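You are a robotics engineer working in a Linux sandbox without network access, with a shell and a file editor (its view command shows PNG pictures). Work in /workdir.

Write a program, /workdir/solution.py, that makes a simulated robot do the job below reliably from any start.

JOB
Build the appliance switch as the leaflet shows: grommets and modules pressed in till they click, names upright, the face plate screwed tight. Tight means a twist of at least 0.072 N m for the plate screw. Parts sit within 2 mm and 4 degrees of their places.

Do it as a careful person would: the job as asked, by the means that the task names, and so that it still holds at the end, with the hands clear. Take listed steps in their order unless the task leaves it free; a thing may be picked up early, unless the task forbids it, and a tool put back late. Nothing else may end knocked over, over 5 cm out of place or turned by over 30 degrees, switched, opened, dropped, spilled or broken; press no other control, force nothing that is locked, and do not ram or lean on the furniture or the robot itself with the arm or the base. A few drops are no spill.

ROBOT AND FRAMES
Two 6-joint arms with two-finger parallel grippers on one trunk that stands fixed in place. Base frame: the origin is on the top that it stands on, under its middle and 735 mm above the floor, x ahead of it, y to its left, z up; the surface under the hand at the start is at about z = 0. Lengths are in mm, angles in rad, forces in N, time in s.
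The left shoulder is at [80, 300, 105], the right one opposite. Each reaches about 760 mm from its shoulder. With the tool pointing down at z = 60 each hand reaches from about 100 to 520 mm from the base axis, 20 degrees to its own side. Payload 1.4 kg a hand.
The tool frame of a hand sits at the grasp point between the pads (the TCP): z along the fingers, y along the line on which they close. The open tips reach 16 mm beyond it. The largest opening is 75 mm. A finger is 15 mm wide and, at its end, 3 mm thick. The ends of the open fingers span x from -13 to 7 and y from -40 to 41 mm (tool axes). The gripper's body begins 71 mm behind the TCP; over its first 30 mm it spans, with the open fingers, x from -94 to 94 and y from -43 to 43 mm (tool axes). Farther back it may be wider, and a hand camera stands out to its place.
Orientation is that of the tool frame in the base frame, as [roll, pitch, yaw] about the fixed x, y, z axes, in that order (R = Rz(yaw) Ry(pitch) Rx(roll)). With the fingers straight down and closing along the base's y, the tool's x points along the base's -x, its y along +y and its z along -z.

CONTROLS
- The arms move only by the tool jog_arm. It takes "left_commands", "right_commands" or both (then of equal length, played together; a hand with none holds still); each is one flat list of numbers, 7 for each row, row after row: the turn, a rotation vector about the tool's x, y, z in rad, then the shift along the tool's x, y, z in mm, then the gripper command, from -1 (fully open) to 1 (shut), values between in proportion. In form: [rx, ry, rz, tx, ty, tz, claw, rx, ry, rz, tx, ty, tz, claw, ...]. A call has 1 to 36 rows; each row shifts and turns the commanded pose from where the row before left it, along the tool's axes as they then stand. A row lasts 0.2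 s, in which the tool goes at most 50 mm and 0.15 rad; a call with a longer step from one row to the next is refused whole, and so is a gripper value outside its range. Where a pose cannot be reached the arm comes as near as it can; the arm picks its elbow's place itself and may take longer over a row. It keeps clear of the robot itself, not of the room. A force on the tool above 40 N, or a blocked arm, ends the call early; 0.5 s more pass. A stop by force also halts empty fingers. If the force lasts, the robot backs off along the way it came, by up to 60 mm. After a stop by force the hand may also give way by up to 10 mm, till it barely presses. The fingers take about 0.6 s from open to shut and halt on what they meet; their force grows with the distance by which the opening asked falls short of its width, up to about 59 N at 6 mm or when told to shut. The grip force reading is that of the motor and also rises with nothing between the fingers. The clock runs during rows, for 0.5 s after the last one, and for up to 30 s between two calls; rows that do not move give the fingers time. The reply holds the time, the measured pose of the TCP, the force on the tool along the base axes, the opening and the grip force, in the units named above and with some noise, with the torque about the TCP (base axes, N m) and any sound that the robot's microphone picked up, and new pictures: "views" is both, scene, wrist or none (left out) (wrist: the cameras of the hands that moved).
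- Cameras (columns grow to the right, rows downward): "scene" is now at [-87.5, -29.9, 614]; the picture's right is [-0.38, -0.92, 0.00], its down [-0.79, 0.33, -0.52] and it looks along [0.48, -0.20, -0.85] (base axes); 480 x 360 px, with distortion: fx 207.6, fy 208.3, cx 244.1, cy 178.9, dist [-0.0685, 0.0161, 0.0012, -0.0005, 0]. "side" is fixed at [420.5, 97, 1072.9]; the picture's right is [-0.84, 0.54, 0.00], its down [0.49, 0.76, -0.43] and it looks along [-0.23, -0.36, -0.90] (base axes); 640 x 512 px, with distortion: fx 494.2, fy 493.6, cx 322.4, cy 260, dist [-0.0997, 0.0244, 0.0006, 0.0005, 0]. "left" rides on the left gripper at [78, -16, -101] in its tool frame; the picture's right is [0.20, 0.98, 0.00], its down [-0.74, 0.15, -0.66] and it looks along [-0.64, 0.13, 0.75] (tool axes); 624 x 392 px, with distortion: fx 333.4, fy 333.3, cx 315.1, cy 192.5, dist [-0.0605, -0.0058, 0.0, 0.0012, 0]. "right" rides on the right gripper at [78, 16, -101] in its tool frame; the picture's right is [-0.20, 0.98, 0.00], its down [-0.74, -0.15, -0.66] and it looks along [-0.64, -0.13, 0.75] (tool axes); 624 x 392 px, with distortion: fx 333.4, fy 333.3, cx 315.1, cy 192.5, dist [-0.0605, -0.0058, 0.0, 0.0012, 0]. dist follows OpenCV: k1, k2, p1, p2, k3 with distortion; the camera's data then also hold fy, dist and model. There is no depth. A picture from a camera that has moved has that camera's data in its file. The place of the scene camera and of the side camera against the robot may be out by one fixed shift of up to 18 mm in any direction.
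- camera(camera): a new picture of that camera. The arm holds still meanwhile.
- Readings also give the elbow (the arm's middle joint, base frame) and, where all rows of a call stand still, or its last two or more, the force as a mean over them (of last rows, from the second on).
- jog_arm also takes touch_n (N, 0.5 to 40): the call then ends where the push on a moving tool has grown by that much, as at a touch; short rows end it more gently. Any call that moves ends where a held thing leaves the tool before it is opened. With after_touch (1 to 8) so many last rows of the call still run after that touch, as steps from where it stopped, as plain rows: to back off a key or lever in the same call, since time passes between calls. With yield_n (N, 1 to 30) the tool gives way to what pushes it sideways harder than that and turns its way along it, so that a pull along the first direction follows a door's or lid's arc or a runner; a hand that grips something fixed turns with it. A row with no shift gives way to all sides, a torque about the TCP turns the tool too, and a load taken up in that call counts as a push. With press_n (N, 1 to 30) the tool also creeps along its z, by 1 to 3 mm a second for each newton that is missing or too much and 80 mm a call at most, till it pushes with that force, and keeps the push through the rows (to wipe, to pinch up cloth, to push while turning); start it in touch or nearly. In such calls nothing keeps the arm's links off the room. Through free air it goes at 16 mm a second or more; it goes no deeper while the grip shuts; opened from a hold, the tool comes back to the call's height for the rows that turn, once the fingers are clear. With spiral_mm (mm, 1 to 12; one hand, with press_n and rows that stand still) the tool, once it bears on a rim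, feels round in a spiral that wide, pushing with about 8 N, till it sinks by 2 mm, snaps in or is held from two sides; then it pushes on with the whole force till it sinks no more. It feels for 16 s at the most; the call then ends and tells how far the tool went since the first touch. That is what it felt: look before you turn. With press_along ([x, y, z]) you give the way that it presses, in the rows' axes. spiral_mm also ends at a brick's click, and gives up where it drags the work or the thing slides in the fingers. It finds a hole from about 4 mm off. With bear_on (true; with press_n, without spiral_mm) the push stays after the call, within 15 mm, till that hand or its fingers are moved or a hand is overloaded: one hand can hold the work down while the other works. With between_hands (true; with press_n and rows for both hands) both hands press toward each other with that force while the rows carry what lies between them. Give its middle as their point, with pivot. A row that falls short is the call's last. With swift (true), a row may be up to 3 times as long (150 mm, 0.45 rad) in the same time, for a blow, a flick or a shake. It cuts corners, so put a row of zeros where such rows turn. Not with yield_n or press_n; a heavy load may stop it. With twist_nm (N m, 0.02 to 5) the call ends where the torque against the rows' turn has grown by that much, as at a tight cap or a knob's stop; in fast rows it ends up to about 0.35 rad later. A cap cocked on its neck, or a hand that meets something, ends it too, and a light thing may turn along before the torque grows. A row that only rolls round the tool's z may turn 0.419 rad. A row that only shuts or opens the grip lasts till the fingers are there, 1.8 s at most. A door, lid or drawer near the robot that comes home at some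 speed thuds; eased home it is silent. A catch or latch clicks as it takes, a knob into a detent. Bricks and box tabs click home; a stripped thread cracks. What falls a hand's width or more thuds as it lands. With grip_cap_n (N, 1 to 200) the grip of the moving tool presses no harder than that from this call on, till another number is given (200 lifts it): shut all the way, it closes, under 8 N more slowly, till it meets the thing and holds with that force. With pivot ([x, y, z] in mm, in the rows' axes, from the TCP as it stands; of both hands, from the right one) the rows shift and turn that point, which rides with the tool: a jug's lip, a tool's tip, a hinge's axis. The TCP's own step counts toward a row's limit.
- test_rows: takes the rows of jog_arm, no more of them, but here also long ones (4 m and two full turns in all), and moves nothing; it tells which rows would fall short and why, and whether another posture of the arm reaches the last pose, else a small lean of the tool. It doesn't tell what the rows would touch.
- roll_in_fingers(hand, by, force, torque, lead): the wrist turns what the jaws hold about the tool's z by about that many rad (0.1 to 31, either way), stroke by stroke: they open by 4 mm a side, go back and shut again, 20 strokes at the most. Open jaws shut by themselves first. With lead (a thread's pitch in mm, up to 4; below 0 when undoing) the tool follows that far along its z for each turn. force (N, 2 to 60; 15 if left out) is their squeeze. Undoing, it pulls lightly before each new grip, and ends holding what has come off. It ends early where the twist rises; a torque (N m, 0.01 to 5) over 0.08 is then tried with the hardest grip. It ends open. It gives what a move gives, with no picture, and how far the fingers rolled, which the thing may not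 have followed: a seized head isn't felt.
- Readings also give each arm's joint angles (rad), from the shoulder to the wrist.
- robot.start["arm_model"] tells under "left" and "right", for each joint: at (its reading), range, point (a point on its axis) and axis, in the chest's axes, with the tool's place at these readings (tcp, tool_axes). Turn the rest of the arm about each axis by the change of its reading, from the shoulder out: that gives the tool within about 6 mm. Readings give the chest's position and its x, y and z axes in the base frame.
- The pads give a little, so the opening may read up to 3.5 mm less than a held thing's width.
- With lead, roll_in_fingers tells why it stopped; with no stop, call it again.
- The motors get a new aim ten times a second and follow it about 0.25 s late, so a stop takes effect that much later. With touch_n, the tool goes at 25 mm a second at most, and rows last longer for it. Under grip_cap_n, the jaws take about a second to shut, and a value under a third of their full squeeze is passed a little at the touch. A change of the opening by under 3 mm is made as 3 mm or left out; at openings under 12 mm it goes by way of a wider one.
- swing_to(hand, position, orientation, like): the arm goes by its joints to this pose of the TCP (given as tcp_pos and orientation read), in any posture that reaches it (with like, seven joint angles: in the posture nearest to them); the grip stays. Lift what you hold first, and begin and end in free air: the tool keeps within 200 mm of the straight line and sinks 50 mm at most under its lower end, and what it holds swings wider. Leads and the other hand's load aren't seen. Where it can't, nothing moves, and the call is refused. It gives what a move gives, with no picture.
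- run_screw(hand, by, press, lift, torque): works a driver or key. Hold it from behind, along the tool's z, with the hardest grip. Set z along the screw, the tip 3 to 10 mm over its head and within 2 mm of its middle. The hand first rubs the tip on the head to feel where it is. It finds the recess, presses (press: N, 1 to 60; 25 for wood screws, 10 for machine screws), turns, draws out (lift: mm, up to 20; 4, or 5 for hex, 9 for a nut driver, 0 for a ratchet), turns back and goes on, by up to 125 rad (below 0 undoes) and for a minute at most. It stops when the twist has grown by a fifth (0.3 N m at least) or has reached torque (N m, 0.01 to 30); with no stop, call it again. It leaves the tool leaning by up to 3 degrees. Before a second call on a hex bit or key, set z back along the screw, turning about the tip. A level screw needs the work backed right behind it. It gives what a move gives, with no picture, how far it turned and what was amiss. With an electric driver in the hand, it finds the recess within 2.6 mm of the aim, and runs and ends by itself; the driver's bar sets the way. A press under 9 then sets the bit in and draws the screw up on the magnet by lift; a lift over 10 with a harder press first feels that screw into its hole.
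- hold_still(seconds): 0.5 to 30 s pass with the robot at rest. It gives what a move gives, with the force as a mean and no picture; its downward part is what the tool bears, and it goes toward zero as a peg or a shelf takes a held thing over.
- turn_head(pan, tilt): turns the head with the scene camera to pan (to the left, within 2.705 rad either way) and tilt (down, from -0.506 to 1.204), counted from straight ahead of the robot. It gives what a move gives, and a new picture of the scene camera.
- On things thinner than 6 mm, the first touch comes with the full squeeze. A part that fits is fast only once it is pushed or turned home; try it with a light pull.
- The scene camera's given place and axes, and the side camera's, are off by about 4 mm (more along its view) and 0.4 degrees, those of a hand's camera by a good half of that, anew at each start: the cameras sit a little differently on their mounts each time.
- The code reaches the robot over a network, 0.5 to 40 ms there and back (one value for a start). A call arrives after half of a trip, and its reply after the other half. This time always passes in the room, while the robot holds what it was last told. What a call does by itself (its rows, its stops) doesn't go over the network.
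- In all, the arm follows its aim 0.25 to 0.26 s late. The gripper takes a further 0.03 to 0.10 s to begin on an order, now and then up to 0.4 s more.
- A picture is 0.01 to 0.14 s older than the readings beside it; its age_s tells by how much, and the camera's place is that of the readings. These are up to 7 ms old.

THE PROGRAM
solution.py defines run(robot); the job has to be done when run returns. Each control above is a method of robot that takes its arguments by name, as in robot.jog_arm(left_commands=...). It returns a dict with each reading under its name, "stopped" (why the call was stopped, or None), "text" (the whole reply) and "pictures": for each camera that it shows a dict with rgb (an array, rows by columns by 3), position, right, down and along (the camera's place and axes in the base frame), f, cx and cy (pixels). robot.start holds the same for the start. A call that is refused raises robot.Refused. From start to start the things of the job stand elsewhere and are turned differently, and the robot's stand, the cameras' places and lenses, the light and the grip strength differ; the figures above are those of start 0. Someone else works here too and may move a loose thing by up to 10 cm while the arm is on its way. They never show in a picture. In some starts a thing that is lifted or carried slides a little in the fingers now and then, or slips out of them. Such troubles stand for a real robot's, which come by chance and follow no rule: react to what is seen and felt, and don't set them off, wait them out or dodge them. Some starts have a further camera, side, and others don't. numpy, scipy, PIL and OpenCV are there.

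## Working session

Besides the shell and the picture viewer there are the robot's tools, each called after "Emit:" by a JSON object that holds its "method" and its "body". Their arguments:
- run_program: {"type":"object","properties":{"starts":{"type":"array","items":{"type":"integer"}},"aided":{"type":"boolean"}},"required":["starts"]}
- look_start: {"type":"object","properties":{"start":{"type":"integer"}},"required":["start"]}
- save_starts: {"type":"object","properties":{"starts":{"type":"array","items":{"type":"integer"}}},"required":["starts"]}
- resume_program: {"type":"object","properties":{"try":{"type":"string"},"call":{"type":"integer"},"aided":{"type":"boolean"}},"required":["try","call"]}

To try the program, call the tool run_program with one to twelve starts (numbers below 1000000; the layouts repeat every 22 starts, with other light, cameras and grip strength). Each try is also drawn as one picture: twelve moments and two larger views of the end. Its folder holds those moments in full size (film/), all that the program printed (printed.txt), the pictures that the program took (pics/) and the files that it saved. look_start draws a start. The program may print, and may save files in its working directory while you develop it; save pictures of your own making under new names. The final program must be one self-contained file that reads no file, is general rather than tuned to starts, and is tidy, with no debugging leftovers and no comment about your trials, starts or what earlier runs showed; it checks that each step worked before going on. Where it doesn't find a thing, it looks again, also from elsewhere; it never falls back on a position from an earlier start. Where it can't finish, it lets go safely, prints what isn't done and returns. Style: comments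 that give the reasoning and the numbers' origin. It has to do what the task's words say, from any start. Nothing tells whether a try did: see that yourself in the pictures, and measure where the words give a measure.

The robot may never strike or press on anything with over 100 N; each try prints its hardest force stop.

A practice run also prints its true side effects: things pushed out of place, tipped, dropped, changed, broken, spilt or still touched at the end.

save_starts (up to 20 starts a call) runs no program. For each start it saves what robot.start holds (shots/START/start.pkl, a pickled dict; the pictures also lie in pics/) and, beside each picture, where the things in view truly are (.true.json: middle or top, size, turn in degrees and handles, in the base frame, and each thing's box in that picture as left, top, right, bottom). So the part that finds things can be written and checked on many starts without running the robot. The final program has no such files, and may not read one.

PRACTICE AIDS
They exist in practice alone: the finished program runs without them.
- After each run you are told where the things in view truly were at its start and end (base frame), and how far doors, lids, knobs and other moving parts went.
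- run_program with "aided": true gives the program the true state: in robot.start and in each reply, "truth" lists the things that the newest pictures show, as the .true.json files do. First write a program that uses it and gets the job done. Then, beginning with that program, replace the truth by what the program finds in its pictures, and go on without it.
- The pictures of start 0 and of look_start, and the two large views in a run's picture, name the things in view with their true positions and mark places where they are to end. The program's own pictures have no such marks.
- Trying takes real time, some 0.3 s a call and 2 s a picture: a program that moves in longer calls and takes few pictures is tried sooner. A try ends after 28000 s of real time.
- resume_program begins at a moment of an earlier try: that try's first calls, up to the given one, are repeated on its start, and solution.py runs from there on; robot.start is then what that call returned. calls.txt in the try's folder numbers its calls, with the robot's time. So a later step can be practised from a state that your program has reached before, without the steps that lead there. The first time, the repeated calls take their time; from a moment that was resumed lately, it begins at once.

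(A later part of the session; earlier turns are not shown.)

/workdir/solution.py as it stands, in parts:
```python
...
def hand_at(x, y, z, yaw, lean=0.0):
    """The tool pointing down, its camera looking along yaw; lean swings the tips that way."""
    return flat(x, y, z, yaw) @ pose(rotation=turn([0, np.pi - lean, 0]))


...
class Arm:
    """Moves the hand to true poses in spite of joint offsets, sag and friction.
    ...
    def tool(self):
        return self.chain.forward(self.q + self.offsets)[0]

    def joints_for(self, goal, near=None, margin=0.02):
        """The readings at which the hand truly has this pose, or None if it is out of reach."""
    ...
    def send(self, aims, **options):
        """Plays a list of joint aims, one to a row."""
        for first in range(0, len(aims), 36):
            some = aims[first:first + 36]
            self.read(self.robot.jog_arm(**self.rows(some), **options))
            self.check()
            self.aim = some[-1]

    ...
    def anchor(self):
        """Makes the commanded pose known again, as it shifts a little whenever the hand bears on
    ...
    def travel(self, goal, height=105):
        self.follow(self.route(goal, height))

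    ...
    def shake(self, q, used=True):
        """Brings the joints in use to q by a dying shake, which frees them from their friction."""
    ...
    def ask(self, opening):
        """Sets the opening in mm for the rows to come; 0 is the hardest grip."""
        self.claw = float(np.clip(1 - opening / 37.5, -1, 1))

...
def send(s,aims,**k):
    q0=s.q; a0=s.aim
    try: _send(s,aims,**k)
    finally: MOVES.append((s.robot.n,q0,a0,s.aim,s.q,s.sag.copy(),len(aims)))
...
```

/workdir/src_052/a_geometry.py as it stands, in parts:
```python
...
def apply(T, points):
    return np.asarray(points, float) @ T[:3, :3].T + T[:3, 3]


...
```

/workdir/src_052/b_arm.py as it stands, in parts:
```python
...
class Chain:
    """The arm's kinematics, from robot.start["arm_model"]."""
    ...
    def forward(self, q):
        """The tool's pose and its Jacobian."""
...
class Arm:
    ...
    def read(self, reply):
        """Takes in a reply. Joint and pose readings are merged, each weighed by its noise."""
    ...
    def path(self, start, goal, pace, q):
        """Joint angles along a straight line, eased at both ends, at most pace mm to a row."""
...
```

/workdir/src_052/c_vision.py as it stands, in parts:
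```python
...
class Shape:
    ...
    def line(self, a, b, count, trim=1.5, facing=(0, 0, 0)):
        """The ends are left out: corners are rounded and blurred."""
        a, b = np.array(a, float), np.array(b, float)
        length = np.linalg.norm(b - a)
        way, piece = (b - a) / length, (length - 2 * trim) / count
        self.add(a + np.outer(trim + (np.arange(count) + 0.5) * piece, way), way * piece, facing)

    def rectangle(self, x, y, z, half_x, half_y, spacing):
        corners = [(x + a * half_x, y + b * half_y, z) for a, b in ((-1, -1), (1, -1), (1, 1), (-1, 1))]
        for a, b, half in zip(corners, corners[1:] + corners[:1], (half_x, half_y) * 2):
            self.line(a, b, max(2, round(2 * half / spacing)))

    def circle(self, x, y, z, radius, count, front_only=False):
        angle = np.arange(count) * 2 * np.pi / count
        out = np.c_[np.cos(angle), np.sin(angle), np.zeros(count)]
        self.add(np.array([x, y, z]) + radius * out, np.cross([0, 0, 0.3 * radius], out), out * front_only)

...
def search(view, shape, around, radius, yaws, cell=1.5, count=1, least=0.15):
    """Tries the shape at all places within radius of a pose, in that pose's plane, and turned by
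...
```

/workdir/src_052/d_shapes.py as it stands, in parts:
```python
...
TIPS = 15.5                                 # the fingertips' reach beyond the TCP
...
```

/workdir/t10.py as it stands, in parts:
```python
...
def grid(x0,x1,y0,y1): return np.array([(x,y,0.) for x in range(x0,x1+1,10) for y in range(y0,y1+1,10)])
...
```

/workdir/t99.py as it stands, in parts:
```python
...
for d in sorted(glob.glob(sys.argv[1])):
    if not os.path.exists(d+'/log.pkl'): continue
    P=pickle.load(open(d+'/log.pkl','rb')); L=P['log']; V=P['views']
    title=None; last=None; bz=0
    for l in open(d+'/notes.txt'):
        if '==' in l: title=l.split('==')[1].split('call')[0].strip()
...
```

```bash
cd /workdir; cat > t103.py <<'E'
from t13 import *
import re,glob,os
R=[]
for d in sorted(glob.glob('runs/053_*')+glob.glob('runs/046_*')):
    P=pickle.load(open(d+'/log.pkl','rb')); L=P['log']; MV=P['moves']
    m=re.search(r'== start left screw call (\d+)',open(d+'/notes.txt').read())
    if not m: continue
    ch=Chain(P['start'],'right'); rows=[]
    for k,(n,q0,a0,a1,q1,sag,nr) in enumerate(MV):
        if n<int(m[1]): continue
        da=a1-a0
        if abs(np.delete(da,1)).max()>1e-9 or abs(da[1])<1e-9: continue
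        z0=ch.forward(q0)[0][2,3]; z1=ch.forward(q1)[0][2,3]; J=ch.forward(q0)[1][2]
        rows.append((da[1]*1e3,nr,(a0-q0)[1]*1e3,(a1-q1)[1]*1e3,(q1-q0)[1]*1e3,z1-z0,(J[2]*(q1-q0)[2]),z1,(a1-q0)[1]*1e3))
    rows=np.array(rows); R.append((d,rows))
    dn=rows[(rows[:,0]>0)]
    mv=dn[dn[:,4]>3]; st=dn[dn[:,4]<=1.5]
    print(d[5:],'J %.0f'%J[1],'down moved n%d lag %.1f sd %.1f'%(len(mv),mv[:,3].mean(),mv[:,3].std()),' stuck n%d lag mean %.1f max %.1f'%(len(st),st[:,3].mean() if len(st) else 0,st[:,3].max() if len(st) else 0), 'elbow sd %.2f'%mv[:,6].std())
pickle.dump(R,open('sinks.pkl','wb'))
import matplotlib; matplotlib.use('Agg'); import matplotlib.pyplot as plt
fig,ax=plt.subplots(4,3,figsize=(16,14))
for a,(d,rows) in zip(ax.flat,[r for r in R if '053' in r[0]]):
    dn=rows[rows[:,0]>0]
    s=a.scatter(dn[:,8],dn[:,3],c=dn[:,2],cmap='jet',vmin=-15,vmax=25); a.set_title(d); a.grid(); a.set_xlim(0,45); a.set_ylim(0,28)
plt.tight_layout(); plt.savefig('v/a.png',dpi=80)
E
python3 t103.py
```

```text
046_start101 J -273 down moved n32 lag 10.3 sd 2.8  stuck n7 lag mean 13.3 max 17.0 elbow sd 0.91
046_start108 J -279 down moved n43 lag 10.7 sd 2.9  stuck n19 lag mean 14.6 max 31.6 elbow sd 0.86
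046_start110 J -278 down moved n28 lag 9.9 sd 3.1  stuck n18 lag mean 13.5 max 16.9 elbow sd 0.85
046_start114 J -277 down moved n41 lag 10.7 sd 2.8  stuck n14 lag mean 13.3 max 17.5 elbow sd 0.90
046_start124 J -274 down moved n35 lag 10.9 sd 2.2  stuck n14 lag mean 12.8 max 15.6 elbow sd 0.75
046_start125 J -274 down moved n37 lag 10.3 sd 2.5  stuck n10 lag mean 9.7 max 14.8 elbow sd 0.65
046_start126 J -275 down moved n38 lag 11.4 sd 2.0  stuck n7 lag mean 11.9 max 15.2 elbow sd 0.71
046_start127 J -275 down moved n37 lag 10.6 sd 3.3  stuck n10 lag mean 11.7 max 16.8 elbow sd 0.82
046_start96 J -277 down moved n37 lag 10.4 sd 2.2  stuck n9 lag mean 15.7 max 19.1 elbow sd 0.71
053_start108 J -277 down moved n52 lag 10.6 sd 3.6  stuck n28 lag mean 13.4 max 16.9 elbow sd 0.94
053_start110 J -273 down moved n52 lag 10.7 sd 2.6  stuck n20 lag mean 13.9 max 17.0 elbow sd 0.80
053_start117 J -275 down moved n50 lag 9.8 sd 2.5  stuck n24 lag mean 13.7 max 17.5 elbow sd 0.81
053_start118 J -278 down moved n54 lag 9.9 sd 2.9  stuck n26 lag mean 14.3 max 18.3 elbow sd 0.75
053_start127 J -272 down moved n51 lag 9.9 sd 2.8  stuck n19 lag mean 12.8 max 16.4 elbow sd 0.65
053_start128 J -277 down moved n44 lag 10.6 sd 3.1  stuck n28 lag mean 14.7 max 18.2 elbow sd 0.69
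053_start132 J -273 down moved n53 lag 9.9 sd 3.0  stuck n16 lag mean 13.5 max 16.0 elbow sd 0.55
053_start134 J -278 down moved n49 lag 9.9 sd 2.7  stuck n24 lag mean 12.9 max 16.8 elbow sd 0.61
053_start135 J -274 down moved n48 lag 11.0 sd 2.9  stuck n22 lag mean 14.7 max 21.1 elbow sd 0.63
053_start136 J -275 down moved n53 lag 10.0 sd 3.2  stuck n28 lag mean 14.5 max 20.9 elbow sd 0.78
053_start138 J -260 down moved n57 lag 12.6 sd 7.0  stuck n66 lag mean 20.3 max 32.9 elbow sd 0.96
053_start96 J -276 down moved n44 lag 10.2 sd 3.0  stuck n19 lag mean 15.7 max 17.9 elbow sd 0.73Traceback (most recent call last):
  File "/workdir/t103.py", line 20, in <module>
    import matplotlib; matplotlib.use('Agg'); import matplotlib.pyplot as plt
    ^^^^^^^^^^^^^^^^^
ModuleNotFoundError: No module named 'matplotlib'
```

```bash
cd /workdir; cat > t104.py <<'E'
import pickle,numpy as np,cv2
R=pickle.load(open('sinks.pkl','rb'))
rows=np.vstack([r for d,r in R if '138' not in d])
img=np.full((700,1500,3),255,np.uint8)
def P(x,y,o): return (int(o+50+x*12),int(650-y*22))
for o,sg in((0,1),(750,-1)):
    for x in range(0,56,5): cv2.line(img,P(x,-1,o),P(x,28,o),(220,220,220)); cv2.putText(img,str(x),P(x,-2,o),0,0.4,(0,0,0))
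    for y in range(0,28,2): cv2.line(img,P(0,y,o),P(55,y,o),(220,220,220)); cv2.putText(img,str(y),P(-3,y,o),0,0.4,(0,0,0))
    for r in rows[rows[:,0]*sg>0]:
        c=cv2.applyColorMap(np.uint8([[np.clip((r[0]*sg)/30*255,0,255)]]),cv2.COLORMAP_JET)[0,0].tolist()
        cv2.circle(img,P(r[8]*sg,r[3]*sg,o),2 if r[1]==2 else 4,c,-1 if r[1]==2 else 1)
cv2.imwrite('v/a.png',img)
E
python3 t104.py
```

```text
(no output)
```

View /workdir/v/a.png

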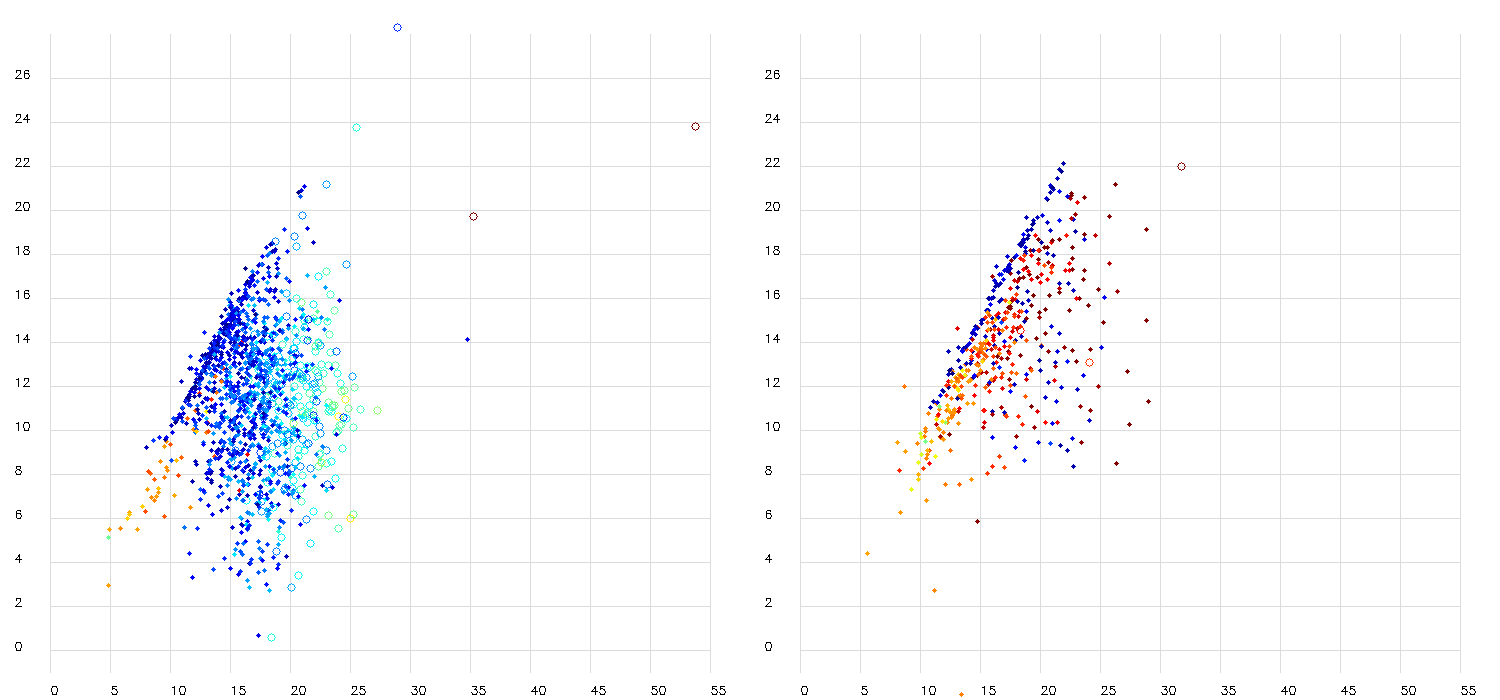

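```bash
cd /workdir; cat > t105.py <<'E'
from t13 import *
import re,glob,os,cv2
img=np.full((1200,1600,3),255,np.uint8); A=[]
for j,d in enumerate(sorted(glob.glob('runs/053_*'))):
    P=pickle.load(open(d+'/log.pkl','rb')); L=P['log']; MV=P['moves']
    N=open(d+'/notes.txt').read()
    m=re.search(r'== start left screw call (\d+)',N)
    rows=[]; prev=None
    for k,(n,q0,a0,a1,q1,sag,nr) in enumerate(MV):
        if n<int(m[1]): continue
        da=a1-a0
        if abs(np.delete(da,1)).max()>1e-9 or da[1]<1e-9: continue
        if (q1-q0)[1]<0.002: continue
        rows.append((q1[1]*1e3,(a1-q1)[1]*1e3,q1[0],(a0-q0)[1]*1e3,da[1]*1e3,MV[k-1][6],(q1-q0)[2]*1e3,(a0-q0)[2]*1e3,nr))
    rows=np.array(rows); 
    if '138' not in d: A.append(rows)
    ox,oy=(j%4)*400,(j//4)*400
    left=rows[:,2]>rows[:,2].mean()
    for s,c in((left,(0,0,255)),(~left,(255,0,0))):
        r=rows[s]; 
        for x,y in zip(r[:,0]-np.median(r[:,0]),r[:,1]): cv2.circle(img,(int(ox+200+x*10),int(oy+380-y*16)),3,c,-1)
    cv2.rectangle(img,(ox,oy),(ox+400,oy+400),(0,0,0)); cv2.putText(img,d[5:],(ox+5,oy+15),0,0.5,(0,0,0))
cv2.imwrite('v/a.png',img)
A=np.vstack(A); A=A[A[:,1]<20]
for name,s in(('after long move',A[:,5]>8),('after short',A[:,5]<=8)):
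  for lo,hi in((0,3),(3,5),(5,8),(8,12),(12,40)):
    r=A[s&(A[:,4]>=lo)&(A[:,4]<hi)]
    if len(r)>3: print(name,lo,hi,len(r),'lag0 %.1f lag %.1f sd %.1f p5 %.1f'%(r[:,3].mean(),r[:,1].mean(),r[:,1].std(),np.percentile(r[:,1],5)),'elbow %.1f sd %.1f'%(r[:,6].mean(),r[:,6].std()))
E
python3 t105.py
```

```text
after long move 0 3 7 lag0 13.5 lag 11.3 sd 2.1 p5 8.9 elbow 0.5 sd 1.5
after long move 3 5 36 lag0 11.1 lag 9.6 sd 2.9 p5 4.1 elbow 1.7 sd 2.1
after long move 5 8 125 lag0 10.0 lag 10.4 sd 2.8 p5 4.6 elbow 3.1 sd 2.5
after long move 8 12 105 lag0 8.7 lag 10.5 sd 2.8 p5 6.2 elbow 5.9 sd 2.9
after long move 12 40 17 lag0 8.2 lag 10.1 sd 3.6 p5 4.4 elbow 8.4 sd 2.9
after short 0 3 94 lag0 14.7 lag 10.1 sd 2.6 p5 6.6 elbow 0.0 sd 1.2
after short 3 5 84 lag0 13.9 lag 10.4 sd 3.6 p5 4.1 elbow 0.9 sd 1.5
after short 5 8 103 lag0 12.2 lag 10.7 sd 2.9 p5 5.7 elbow 1.2 sd 1.4
after short 8 12 21 lag0 11.5 lag 11.0 sd 3.1 p5 6.8 elbow 1.8 sd 2.1
after short 12 40 7 lag0 -5.7 lag 12.7 sd 3.4 p5 9.1 elbow 2.2 sd 2.8
```

View /workdir/v/a.png

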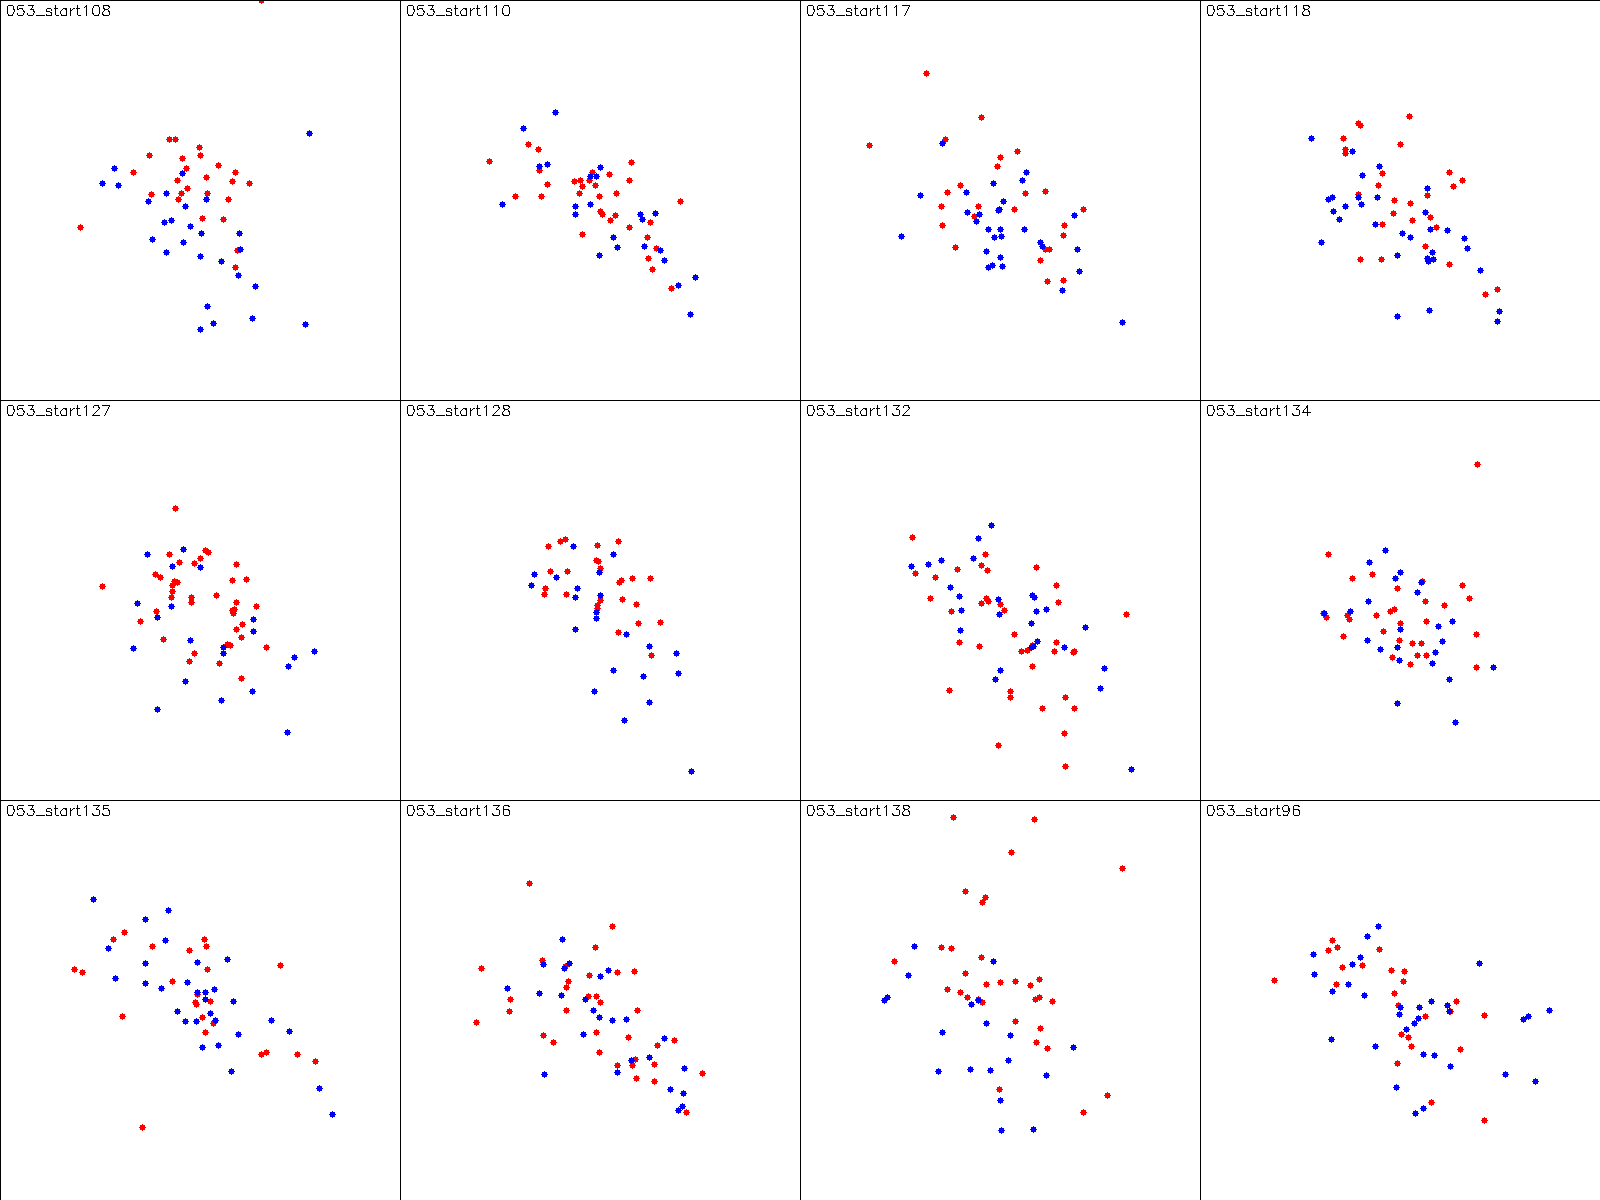

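```bash
cd /workdir; cp -r src src_053; cat > ex12.py <<'E'

def run(robot):
    arm=Arm(robot,'right'); arm.anchor(); arm.ask(16)
    T=hand_at(355,-235,100,1.3)
    arm.travel(T,120); arm.shake(arm.q)
    q0=arm.joints_for(T,arm.q); base=arm.aim.copy()
    rng=np.random.default_rng(0)
    def go(vals):
        aims=[]
        for v in vals:
            a=base.copy(); a[1]=q0[1]+v*1e-3; aims.append(a)
        arm.send(aims)
    # values: aim relative to the target in mrad (positive = down)
    pats={
     'step 8mm 1 row':([-40,-40],[10]),
     'step 8mm 2 rows':([-40,-40],[-15,10]),
     'step 4mm 1 row':([-25,-25],[10]),
     'step 15mm 1 row':([-40,-65],[10]),
     'step 15mm 3 rows':([-40,-65],[-40,-15,10]),
     'no rest 8mm':([],[-40,10]),
     'no rest 4mm':([],[-25,10]),
     'no rest 2 rows':([],[-40,-15,10]),
     'tap 8mm':([-40,-40],[10,0]),
     'no rest tap':([],[-30,12,0]),
     'chatter':([],[-30,10,-18,10,-14,10]),
     'slow':([-40,-40],[-10,0,5,8,10]),
    }
    for name,(up,down) in pats.items():
        out=[]
        for k in range(14):
            j=rng.uniform(-5,5)
            if up: go([u+j for u in up])
            go([d+j for d in down])
            out.append(((arm.q[1]-q0[1])*1e3-j,arm.tool[2,3]-100+j*0.275))
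        out=np.array(out[1:]); print('%-18s shoulder %.1f sd %.1f  z %.2f sd %.2f min %.1f max %.1f'%(name,out[:,0].mean(),out[:,0].std(),out[:,1].mean(),out[:,1].std(),out[:,1].min(),out[:,1].max()))
E
cat src/*.py ex12.py > solution.py
```

```text
(no output)
```

Emit:
{"method": "run_program", "body": {"starts": [118,135,138], "aided": true}}

```text
start 118: the program ran to its end; ended at 277 s after 269 calls; force stops 0; side effects: none; picture: runs/054_start118/film.png
truly, at the start (base frame, mm): grid yoke middle [214.0, -59.0, 22.0], turned -98.0 degrees; grid yoke middle [291.0, -69.0, 22.0], turned -98.0 degrees; face plate middle [417.0, -86.0, 22.0], turned -98.0 degrees; cable grommet middle [408.0, -469.0, 8.0], turned -92.0 degrees; cable grommet middle [408.0, -520.0, 8.0], turned -114.0 degrees; oven switch module middle [342.0, -519.0, 17.0], turned -84.0 degrees; hob switch module middle [252.0, -569.0, 17.0], turned -63.0 degrees; hood switch module middle [353.0, -667.0, 17.0], turned -121.0 degrees; boiling tap switch module middle [159.0, -365.0, 17.0], turned -84.0 degrees; fridge switch module middle [143.0, -602.0, 17.0], turned -75.0 degrees; freezer switch module middle [399.0, -580.0, 17.0], turned -96.0 degrees; dishwasher switch module middle [179.0, -505.0, 17.0], turned -68.0 degrees; wine cooler switch module middle [297.0, -466.0, 17.0], turned -111.0 degrees; plate screw middle [475.0, -546.0, 21.0], turned -72.0 degrees; leg socket middle [356.0, 243.0, 28.0], turned -90.0 degrees; levelling foot middle [465.0, 243.0, 21.0], turned -90.0 degrees
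truly, at the end (base frame, mm): grid yoke middle [214.0, -59.0, 22.0], turned -98.0 degrees; grid yoke middle [291.0, -69.0, 22.0], turned -98.0 degrees; face plate middle [417.0, -86.0, 22.0], turned -98.0 degrees; cable grommet middle [408.0, -469.0, 8.0], turned -92.0 degrees; cable grommet middle [408.0, -520.0, 8.0], turned -114.0 degrees; oven switch module middle [342.0, -519.0, 17.0], turned -84.0 degrees; hob switch module middle [252.0, -569.0, 17.0], turned -63.0 degrees; hood switch module middle [353.0, -667.0, 17.0], turned -121.0 degrees; boiling tap switch module middle [159.0, -365.0, 17.0], turned -84.0 degrees; fridge switch module middle [143.0, -602.0, 17.0], turned -75.0 degrees; freezer switch module middle [399.0, -580.0, 17.0], turned -96.0 degrees; dishwasher switch module middle [179.0, -505.0, 17.0], turned -68.0 degrees; wine cooler switch module middle [297.0, -466.0, 17.0], turned -111.0 degrees; switch back box middle [355.0, -295.0, 31.0], turned -90.0 degrees; leg socket middle [356.0, 243.0, 28.0], turned -90.0 degrees; levelling foot middle [465.0, 243.0, 21.0], turned -90.0 degrees
step 8mm 1 row     shoulder -6.3 sd 2.5  z -0.41 sd 0.69 min -1.8 max 0.7
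step 8mm 2 rows    shoulder -5.0 sd 3.1  z -0.64 sd 0.89 min -2.1 max 0.7
step 4mm 1 row     shoulder -10.1 sd 2.1  z -0.01 sd 0.58 min -1.2 max 0.9
step 15mm 1 row    shoulder -7.4 sd 2.7  z -0.65 sd 0.68 min -1.8 max 0.2
step 15mm 3 rows   shoulder -5.3 sd 1.7  z -1.57 sd 0.39 min -2.3 max -0.8
no rest 8mm        shoulder -10.7 sd 2.9  z -0.41 sd 0.83 min -1.6 max 0.8
no rest 4mm        shoulder -8.8 sd 4.0  z -1.79 sd 0.93 min -4.2 max -0.7
no rest 2 rows     shoulder -12.4 sd 2.7  z -1.33 sd 0.73 min -2.6 max -0.1
tap 8mm            shoulder -20.2 sd 2.1  z 0.19 sd 0.63 min -0.8 max 1.5
no rest tap        shoulder -19.8 sd 1.2  z -0.84 sd 0.33 min -1.4 max -0.3
chatter            shoulder -17.6 sd 2.2  z -2.94 sd 0.55 min -4.2 max -1.8
slow               shoulder -13.9 sd 3.3  z -3.13 sd 0.69 min -4.4 max -2.1

start 135: the program ran to its end; ended at 278 s after 269 calls; force stops 0; side effects: none; picture: runs/054_start135/film.png
truly, at the start (base frame, mm): grid yoke middle [191.0, -59.0, 22.0], turned -93.0 degrees; grid yoke middle [269.0, -62.0, 22.0], turned -93.0 degrees; face plate middle [396.0, -68.0, 22.0], turned -93.0 degrees; cable grommet middle [372.0, -468.0, 8.0], turned -104.0 degrees; cable grommet middle [320.0, -558.0, 8.0], turned -120.0 degrees; oven switch module middle [313.0, -498.0, 17.0], turned -99.0 degrees; hob switch module middle [175.0, -574.0, 17.0], turned -96.0 degrees; hood switch module middle [390.0, -597.0, 17.0], turned -104.0 degrees; boiling tap switch module middle [196.0, -400.0, 17.0], turned -58.0 degrees; fridge switch module middle [254.0, -661.0, 17.0], turned -87.0 degrees; freezer switch module middle [204.0, -453.0, 17.0], turned -106.0 degrees; dishwasher switch module middle [172.0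, -513.0, 17.0], turned -125.0 degrees; wine cooler switch module middle [318.0, -447.0, 17.0], turned -78.0 degrees; plate screw middle [445.0, -516.0, 21.0], turned -98.0 degrees; leg socket middle [356.0, 243.0, 28.0], turned -90.0 degrees; levelling foot middle [465.0, 243.0, 21.0], turned -90.0 degrees
truly, at the end (base frame, mm): grid yoke middle [191.0, -59.0, 22.0], turned -93.0 degrees; grid yoke middle [269.0, -62.0, 22.0], turned -93.0 degrees; face plate middle [396.0, -68.0, 22.0], turned -93.0 degrees; cable grommet middle [372.0, -468.0, 8.0], turned -104.0 degrees; cable grommet middle [320.0, -558.0, 8.0], turned -120.0 degrees; oven switch module middle [313.0, -498.0, 17.0], turned -99.0 degrees; hob switch module middle [175.0, -574.0, 17.0], turned -96.0 degrees; hood switch module middle [390.0, -597.0, 17.0], turned -104.0 degrees; boiling tap switch module middle [196.0, -400.0, 17.0], turned -58.0 degrees; fridge switch module middle [254.0, -661.0, 17.0], turned -87.0 degrees; freezer switch module middle [204.0, -453.0, 17.0], turned -106.0 degrees; dishwasher switch module middle [172.0, -513.0, 17.0], turned -125.0 degrees; wine cooler switch module middle [318.0, -447.0, 17.0], turned -78.0 degrees; switch back box middle [355.0, -295.0, 31.0], turned -90.0 degrees; leg socket middle [356.0, 243.0, 28.0], turned -90.0 degrees; levelling foot middle [465.0, 243.0, 21.0], turned -90.0 degrees
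step 8mm 1 row     shoulder -6.1 sd 3.8  z 0.90 sd 0.79 min -0.3 max 2.4
step 8mm 2 rows    shoulder -3.2 sd 4.1  z 1.03 sd 0.92 min -1.1 max 2.4
step 4mm 1 row     shoulder -5.5 sd 3.4  z 0.98 sd 0.82 min -1.0 max 1.9
step 15mm 1 row    shoulder -4.3 sd 5.0  z -0.15 sd 1.22 min -2.3 max 1.8
step 15mm 3 rows   shoulder -6.0 sd 3.0  z -0.23 sd 0.86 min -1.9 max 1.4
no rest 8mm        shoulder -10.7 sd 2.0  z 0.96 sd 0.65 min -0.6 max 1.9
no rest 4mm        shoulder -6.7 sd 3.5  z 0.19 sd 0.64 min -0.9 max 1.3
no rest 2 rows     shoulder -13.4 sd 3.0  z 1.87 sd 0.75 min 0.4 max 3.1
tap 8mm            shoulder -18.0 sd 3.2  z 3.07 sd 0.80 min 1.8 max 4.4
no rest tap        shoulder -15.8 sd 2.7  z 1.89 sd 0.63 min 0.2 max 2.7
chatter            shoulder -10.3 sd 2.8  z 1.88 sd 1.05 min -0.2 max 3.4
slow               shoulder -7.5 sd 3.4  z 2.95 sd 0.89 min 1.9 max 4.7

start 138: the program ran to its end; ended at 283 s after 269 calls; force stops 0; side effects: none; picture: runs/054_start138/film.png
truly, at the start (base frame, mm): grid yoke middle [171.0, -64.0, 22.0], turned -93.0 degrees; grid yoke middle [249.0, -69.0, 22.0], turned -93.0 degrees; face plate middle [375.0, -76.0, 22.0], turned -93.0 degrees; cable grommet middle [402.0, -461.0, 8.0], turned -79.0 degrees; cable grommet middle [384.0, -511.0, 8.0], turned -84.0 degrees; oven switch module middle [386.0, -557.0, 17.0], turned -97.0 degrees; hob switch module middle [121.0, -514.0, 17.0], turned -119.0 degrees; hood switch module middle [211.0, -569.0, 17.0], turned -60.0 degrees; boiling tap switch module middle [163.0, -352.0, 17.0], turned -59.0 degrees; fridge switch module middle [153.0, -590.0, 17.0], turned -91.0 degrees; freezer switch module middle [319.0, -599.0, 17.0], turned -96.0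 degrees; dishwasher switch module middle [304.0, -505.0, 17.0], turned -109.0 degrees; wine cooler switch module middle [327.0, -456.0, 17.0], turned -103.0 degrees; leg socket middle [356.0, 243.0, 28.0], turned -90.0 degrees; levelling foot middle [465.0, 243.0, 21.0], turned -90.0 degrees; socket block middle [310.0, 243.0, 9.0], turned -90.0 degrees
truly, at the end (base frame, mm): grid yoke middle [171.0, -64.0, 22.0], turned -93.0 degrees; grid yoke middle [249.0, -69.0, 22.0], turned -93.0 degrees; face plate middle [375.0, -76.0, 22.0], turned -93.0 degrees; cable grommet middle [402.0, -461.0, 8.0], turned -79.0 degrees; cable grommet middle [384.0, -511.0, 8.0], turned -84.0 degrees; oven switch module middle [386.0, -557.0, 17.0], turned -97.0 degrees; hob switch module middle [121.0, -514.0, 17.0], turned -119.0 degrees; hood switch module middle [211.0, -569.0, 17.0], turned -60.0 degrees; boiling tap switch module middle [163.0, -352.0, 17.0], turned -59.0 degrees; fridge switch module middle [153.0, -590.0, 17.0], turned -91.0 degrees; freezer switch module middle [319.0, -599.0, 17.0], turned -96.0 degrees; dishwasher switch module middle [304.0, -505.0, 17.0], turned -109.0 degrees; wine cooler switch module middle [327.0, -456.0, 17.0], turned -103.0 degrees; switch back box middle [355.0, -295.0, 31.0], turned -90.0 degrees; leg socket middle [356.0, 243.0, 28.0], turned -90.0 degrees; levelling foot middle [465.0, 243.0, 21.0], turned -90.0 degrees
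step 8mm 1 row     shoulder -1.8 sd 3.9  z 0.23 sd 0.88 min -1.3 max 1.6
step 8mm 2 rows    shoulder 1.3 sd 2.7  z -0.49 sd 0.72 min -2.0 max 0.7
step 4mm 1 row     shoulder 0.6 sd 1.8  z -0.32 sd 0.60 min -1.9 max 0.5
step 15mm 1 row    shoulder 4.7 sd 2.9  z -1.24 sd 0.83 min -2.4 max 0.2
step 15mm 3 rows   shoulder 10.3 sd 3.1  z -1.86 sd 0.80 min -3.0 max -0.7
no rest 8mm        shoulder 12.9 sd 3.4  z -1.37 sd 1.19 min -3.2 max 0.2
no rest 4mm        shoulder 14.3 sd 3.8  z -2.09 sd 1.05 min -3.7 max -0.4
no rest 2 rows     shoulder 16.4 sd 2.2  z -1.86 sd 0.64 min -3.1 max -0.8
tap 8mm            shoulder 15.0 sd 2.6  z -0.09 sd 0.99 min -1.3 max 1.9
no rest tap        shoulder 17.0 sd 2.1  z -1.02 sd 0.69 min -2.0 max 0.3
chatter            shoulder 25.3 sd 1.9  z -1.56 sd 0.40 min -2.4 max -1.0
slow               shoulder 25.9 sd 2.4  z -1.33 sd 0.67 min -2.6 max -0.5
```

```bash
cd /workdir; cat > t106.py <<'E'
from t13 import *
import re,glob,os
rows=[]
for d in sorted(glob.glob('runs/04[4-6]_*')+glob.glob('runs/053_*')+glob.glob('runs/039_*')):
    if not os.path.exists(d+'/log.pkl') or not os.path.exists(d+'/states.pkl'): continue
    P=pickle.load(open(d+'/log.pkl','rb')); L=P['log']; MV=P['moves']
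    S=pickle.load(open(d+'/states.pkl','rb'))
    key=[k for k in S if k in('start left screw','tighten left screw')]
    if not key: continue
    off=pickle.loads(S[key[0]])['arm']['offsets']; ch=Chain(P['start'],'right')
    N=open(d+'/notes.txt').read()
    m=re.search(r'== (?:start|tighten) left screw call (\d+)',N)
    for k,(n,q0,a0,a1,q1,sag,nr) in enumerate(MV):
        if n<int(m[1]): continue
        T0=ch.forward(q0+off)[0]; T1=ch.forward(q1+off)[0]
        z0=apply(T0,(0,0,TIPS))[2]-68; z1=apply(T1,(0,0,TIPS))[2]-68
        if z0>6: continue
        da=a1-a0; r=L[n-1][2]; o0=L[n-2][2].get('right_opening',0); o1=r['right_opening']
        st=str(r['stopped'] or '')
        if abs(da).max()<1e-9 and not st: kind='shut' if o1<o0-3 else 'open'
        elif abs(np.delete(da,1)).max()<1e-9 : kind='down' if da[1]>0 else 'up'
        elif 'twist_nm' in L[n-1][1]: kind='stroke'
        elif nr==2 and 'force' in st: kind='up'
        elif o1<10: kind='last'
        else: kind='back'
        jolt='force' in st
        if kind in('up','down','shut','open'): jolt|= abs((q1-q0)[3:5]).max()>0.02 or (z1-z0>4)
        if kind in('stroke','last'): jolt|= z1-z0>2.5
        rows.append((kind,'L' if T0[1,3]>-295 else 'R',z0,z1,jolt,d[5:],n,st[40:90],np.degrees(np.arccos(-T0[2,2]))))
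for kind in('down','up','shut','stroke','last','open','back'):
  for side in 'LR':
    s=''
    for lo,hi in((-9,-.75),(-.75,-.4),(-.4,0),(0,.5),(.5,1),(1,2),(2,6)):
        r=[x for x in rows if x[0]==kind and x[1]==side and lo<=(min(x[2],x[3]) if kind=='down' else x[2])<hi]
        s+='%3d/%-4d '%(sum(x[4] for x in r),len(r))
    print('%-7s'%kind,side,s)
for x in rows:
    if x[4]: print(x[0],x[1],'%.1f %.1f'%x[2:4],*x[5:8],'%.1f'%x[8])
E
python3 t106.py; grep -h "screw" runs/052_*/printed.txt
```

```text
down    L   1/41     0/94     0/115    0/162    0/155    0/356    0/607  
down    R   0/78     0/133    0/111    0/184    0/193    0/400    1/649  
up      L   6/33     8/93    10/119    3/171    1/117    4/193    1/253  
up      R  15/71    10/127    4/104    2/198    1/96     5/174    3/290  
shut    L   0/1      0/2      0/56     0/114    0/167    0/277    1/420  
shut    R   0/0      0/5      0/50     0/116    0/177    1/338    0/471  
stroke  L   0/5      0/8      0/35     1/93     1/92     1/188    6/377  
stroke  R   0/4      0/8      0/47     0/102    0/105    3/220   10/415  
last    L   0/0      0/11     0/31     0/49     0/48     5/75     4/16   
last    R   0/2      0/6      0/23     0/19     0/60     2/101    6/22   
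open    L   0/4      0/7      0/32     0/105    0/209    0/278    0/408  
open    R   0/1      0/5      0/23     0/109    0/189    0/351    0/483  
back    L   0/0      0/8      0/30     0/80     0/203    0/309    0/432  
back    R   0/0      0/8      0/29     0/64     0/192    0/353    0/540  
up L -0.2 6.8 039_start101 916  0.6
up L -0.4 8.7 039_start101 928  0.6
stroke L 3.0 5.8 039_start101 962 thing left the tool; the commanded pose is now the 0.3
up R -0.1 4.1 039_start105 955  0.5
up R 0.7 5.8 039_start107 951  0.5
up L 0.2 4.2 039_start96 728  0.6
up R -0.1 5.0 039_start99 835  0.7
up L -0.1 6.3 045_start108 966  0.6
up L -0.2 5.6 045_start108 973  0.6
up L -0.8 5.5 045_start108 980  0.9
last L 2.2 5.4 045_start108 1062  on the tool passed its limit at 41 N (the reading 0.2
up R -0.5 7.2 045_start108 1319  0.7
up R -0.8 5.9 045_start108 1326  0.4
up R -0.6 5.0 045_start108 1333  0.5
stroke R 2.3 5.6 045_start108 1437 thing left the tool; the commanded pose is now the 0.5
last R 1.9 5.5 045_start108 1453 thing left the tool; the commanded pose is now the 0.2
stroke R 2.0 5.2 045_start108 1495 thing left the tool; the commanded pose is now the 0.3
stroke R 2.2 6.8 045_start108 1531 thing left the tool; the commanded pose is now the 0.3
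stroke L 4.9 8.0 045_start110 726 thing left the tool; the commanded pose is now the 0.6
up R 1.1 5.5 045_start110 817  0.3
up L 1.1 7.7 045_start110 906  0.3
up L 0.9 7.5 045_start110 913  0.4
up L 1.1 8.7 045_start110 920  0.3
last L 1.3 4.9 045_start110 1010 thing left the tool; the commanded pose is now the 0.4
last L 2.3 6.2 045_start110 1139 thing left the tool; the commanded pose is now the 0.2
stroke L 2.0 6.0 045_start110 1181 thing left the tool; the commanded pose is now the 0.1
up L -0.0 4.1 045_start110 1204  0.5
up R -0.8 4.8 045_start110 1219  0.7
up R -0.9 5.6 045_start110 1226  0.5
up R -1.0 5.3 045_start110 1233  0.7
last R 2.3 5.6 045_start110 1250 thing left the tool; the commanded pose is now the 0.4
stroke R 1.8 5.2 045_start110 1302 thing left the tool; the commanded pose is now the 0.3
stroke R 2.0 6.0 045_start110 1381  on the tool passed its limit at 40 N (the reading 0.3
stroke R 2.3 6.8 045_start110 1447 thing left the tool; the commanded pose is now the 0.3
up L -1.6 4.8 045_start111 1096  0.8
up L -1.3 3.8 045_start111 1103  0.7
up L -1.1 6.5 045_start111 1110  0.6
last L 2.1 4.2 045_start111 1169  on the tool passed its limit at 40 N (the reading 0.2
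last L 1.4 4.7 045_start111 1181 thing left the tool; the commanded pose is now the 0.5
last L 1.7 5.7 045_start111 1337 thing left the tool; the commanded pose is now the 0.4
last L 1.4 4.6 045_start111 1354 thing left the tool; the commanded pose is now the 0.2
up R -0.9 5.5 045_start111 1424  0.7
up R -1.2 5.2 045_start111 1431  0.6
up R -1.1 5.7 045_start111 1438  0.7
stroke R 2.1 4.9 045_start111 1460 thing left the tool; the commanded pose is now the 0.3
last R 1.8 7.1 045_start111 1674 thing left the tool; the commanded pose is now the 0.2
up R -0.7 3.6 045_start111 1684  0.5
up R 3.4 12.9 045_start114 988  0.2
up R 1.6 8.6 045_start114 995  0.3
up R -0.8 7.1 045_start114 1002  0.6
stroke R 3.3 6.0 045_start114 1083 thing left the tool; the commanded pose is now the 0.1
stroke R 2.1 5.9 045_start114 1116  on the tool passed its limit at 40 N (the reading 0.1
up R -0.8 6.2 045_start114 1314  0.4
up R 1.5 9.4 045_start114 1321  0.1
up R -1.1 5.9 045_start114 1328  0.4
up L -0.5 7.0 045_start115 985  0.6
up L 1.6 9.2 045_start115 992  0.2
up L -0.2 7.7 045_start115 999  0.2
stroke L 2.0 6.1 045_start115 1092 thing left the tool; the commanded pose is now the 0.1
up R -0.6 7.1 045_start115 1299  0.6
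up R -0.6 5.8 045_start115 1306  0.4
up R -0.6 5.3 045_start115 1313  0.5
up L -0.5 5.4 045_start117 1164  0.5
up L -0.6 4.2 045_start117 1171  0.6
up L -0.2 6.5 045_start117 1178  0.7
stroke L 2.5 5.1 045_start117 1375 thing left the tool; the commanded pose is now the 0.2
stroke L 2.4 6.3 045_start117 1418 thing left the tool; the commanded pose is now the 0.1
up R -0.5 5.8 045_start117 1543  0.4
up R 2.0 7.7 045_start117 1550  0.2
up R -0.4 5.5 045_start117 1557  0.6
shut R 1.4 5.4 045_start117 1610  0.3
last R 2.2 6.1 045_start117 1647 thing left the tool; the commanded pose is now the 0.2
up R 0.0 4.5 045_start120 942  0.3
up L -0.3 7.5 045_start120 978  0.8
up L 3.0 11.0 045_start120 985  0.1
up L 0.4 10.0 045_start120 992  0.4
stroke L 1.9 6.1 045_start120 1233 thing left the tool; the commanded pose is now the 0.2
last L 2.0 5.3 045_start120 1284 thing left the tool; the commanded pose is now the 0.2
up R -0.8 6.1 045_start120 1339  0.6
up R -0.9 4.9 045_start120 1346  0.7
up R -0.8 5.9 045_start120 1353  0.6
up R -0.5 3.7 045_start120 1381  0.6
stroke R 2.1 6.3 045_start120 1435 thing left the tool; the commanded pose is now the 0.2
stroke R 1.7 4.3 045_start120 1481 thing left the tool; the commanded pose is now the 0.4
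stroke R 2.4 5.6 045_start120 1535 thing left the tool; the commanded pose is now the 0.3
up L 0.4 8.9 045_start121 973  0.3
up L -0.5 4.5 045_start121 980  0.7
up L -0.6 6.1 045_start121 987  0.6
last L 2.3 5.8 045_start121 1222  on the tool passed its limit at 40 N (the reading 0.1
up R -0.4 6.7 045_start121 1328  0.7
up R 0.2 6.8 045_start121 1335  0.4
up R -0.7 6.1 045_start121 1342  0.5
stroke R 2.2 6.0 045_start121 1356 thing left the tool; the commanded pose is now the 0.2
last R 2.8 5.0 045_start121 1429  on the tool passed its limit at 40 N (the reading 0.1
up L -0.1 6.5 045_start122 950  0.6
up L 1.4 8.2 045_start122 957  0.1
up L -0.9 6.4 045_start122 964  0.8
up R -0.7 7.5 045_start122 1265  0.5
up R 3.1 11.1 045_start122 1272  0.3
up R -0.9 9.1 045_start122 1279  0.5
last R 2.1 4.7 045_start122 1406 thing left the tool; the commanded pose is now the 0.5
last R 2.3 4.5 045_start122 1446  on the tool passed its limit at 40 N (the reading 0.1
up R -0.8 3.5 045_start122 1509  1.1
last R 2.4 5.5 045_start122 1591  on the tool passed its limit at 40 N (the reading 0.2
up R 1.5 6.5 046_start114 715  0.8
up R 1.4 6.3 046_start125 667  0.8
up L -0.1 4.0 046_start127 1230  0.9
up L -0.9 11.1 053_start108 765  0.8
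down R 2.8 3.2 053_start108 819  0.4
up L -0.7 4.1 053_start118 888  on the tool passed its limit at 44 N (the reading 1.0
stroke L 0.2 1.0 053_start134 776 e on the tool passed its limit at 50 N (the readin 0.7
up L -0.6 5.6 053_start134 799  0.6
down L 5.6 -0.9 053_start134 800  1.6
stroke L 0.6 7.0 053_start136 1153  0.6
up L -0.7 18.3 053_start138 817  0.8
shut L 2.5 2.6 053_start138 892  0.9
right screw: stopped in row 1 (right hand): the force on the tool passed its limit at 55 N (the readings are from after the stop); the commanded pose is now the measured one
left screw: stopped in row 33 (right hand): the force on the tool passed its limit at 45 N (the readings are from after the stop); the commanded pose is now the measured one
left screw: the screw has jumped out again
right screw: stopped in row 1 (right hand): the force on the tool passed its limit at 42 N (the readings are from after the stop); the commanded pose is now the measured one
left screw: stopped in row 2 (right hand): the force on the tool passed its limit at 130 N (the readings are from after the stop); the commanded pose is now the measured one
left screw: the box was not where it had been
left screw: the hand has been pushed off the screw
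left screw: the box was not where it had been
left screw: the hand has been pushed off the screw
```

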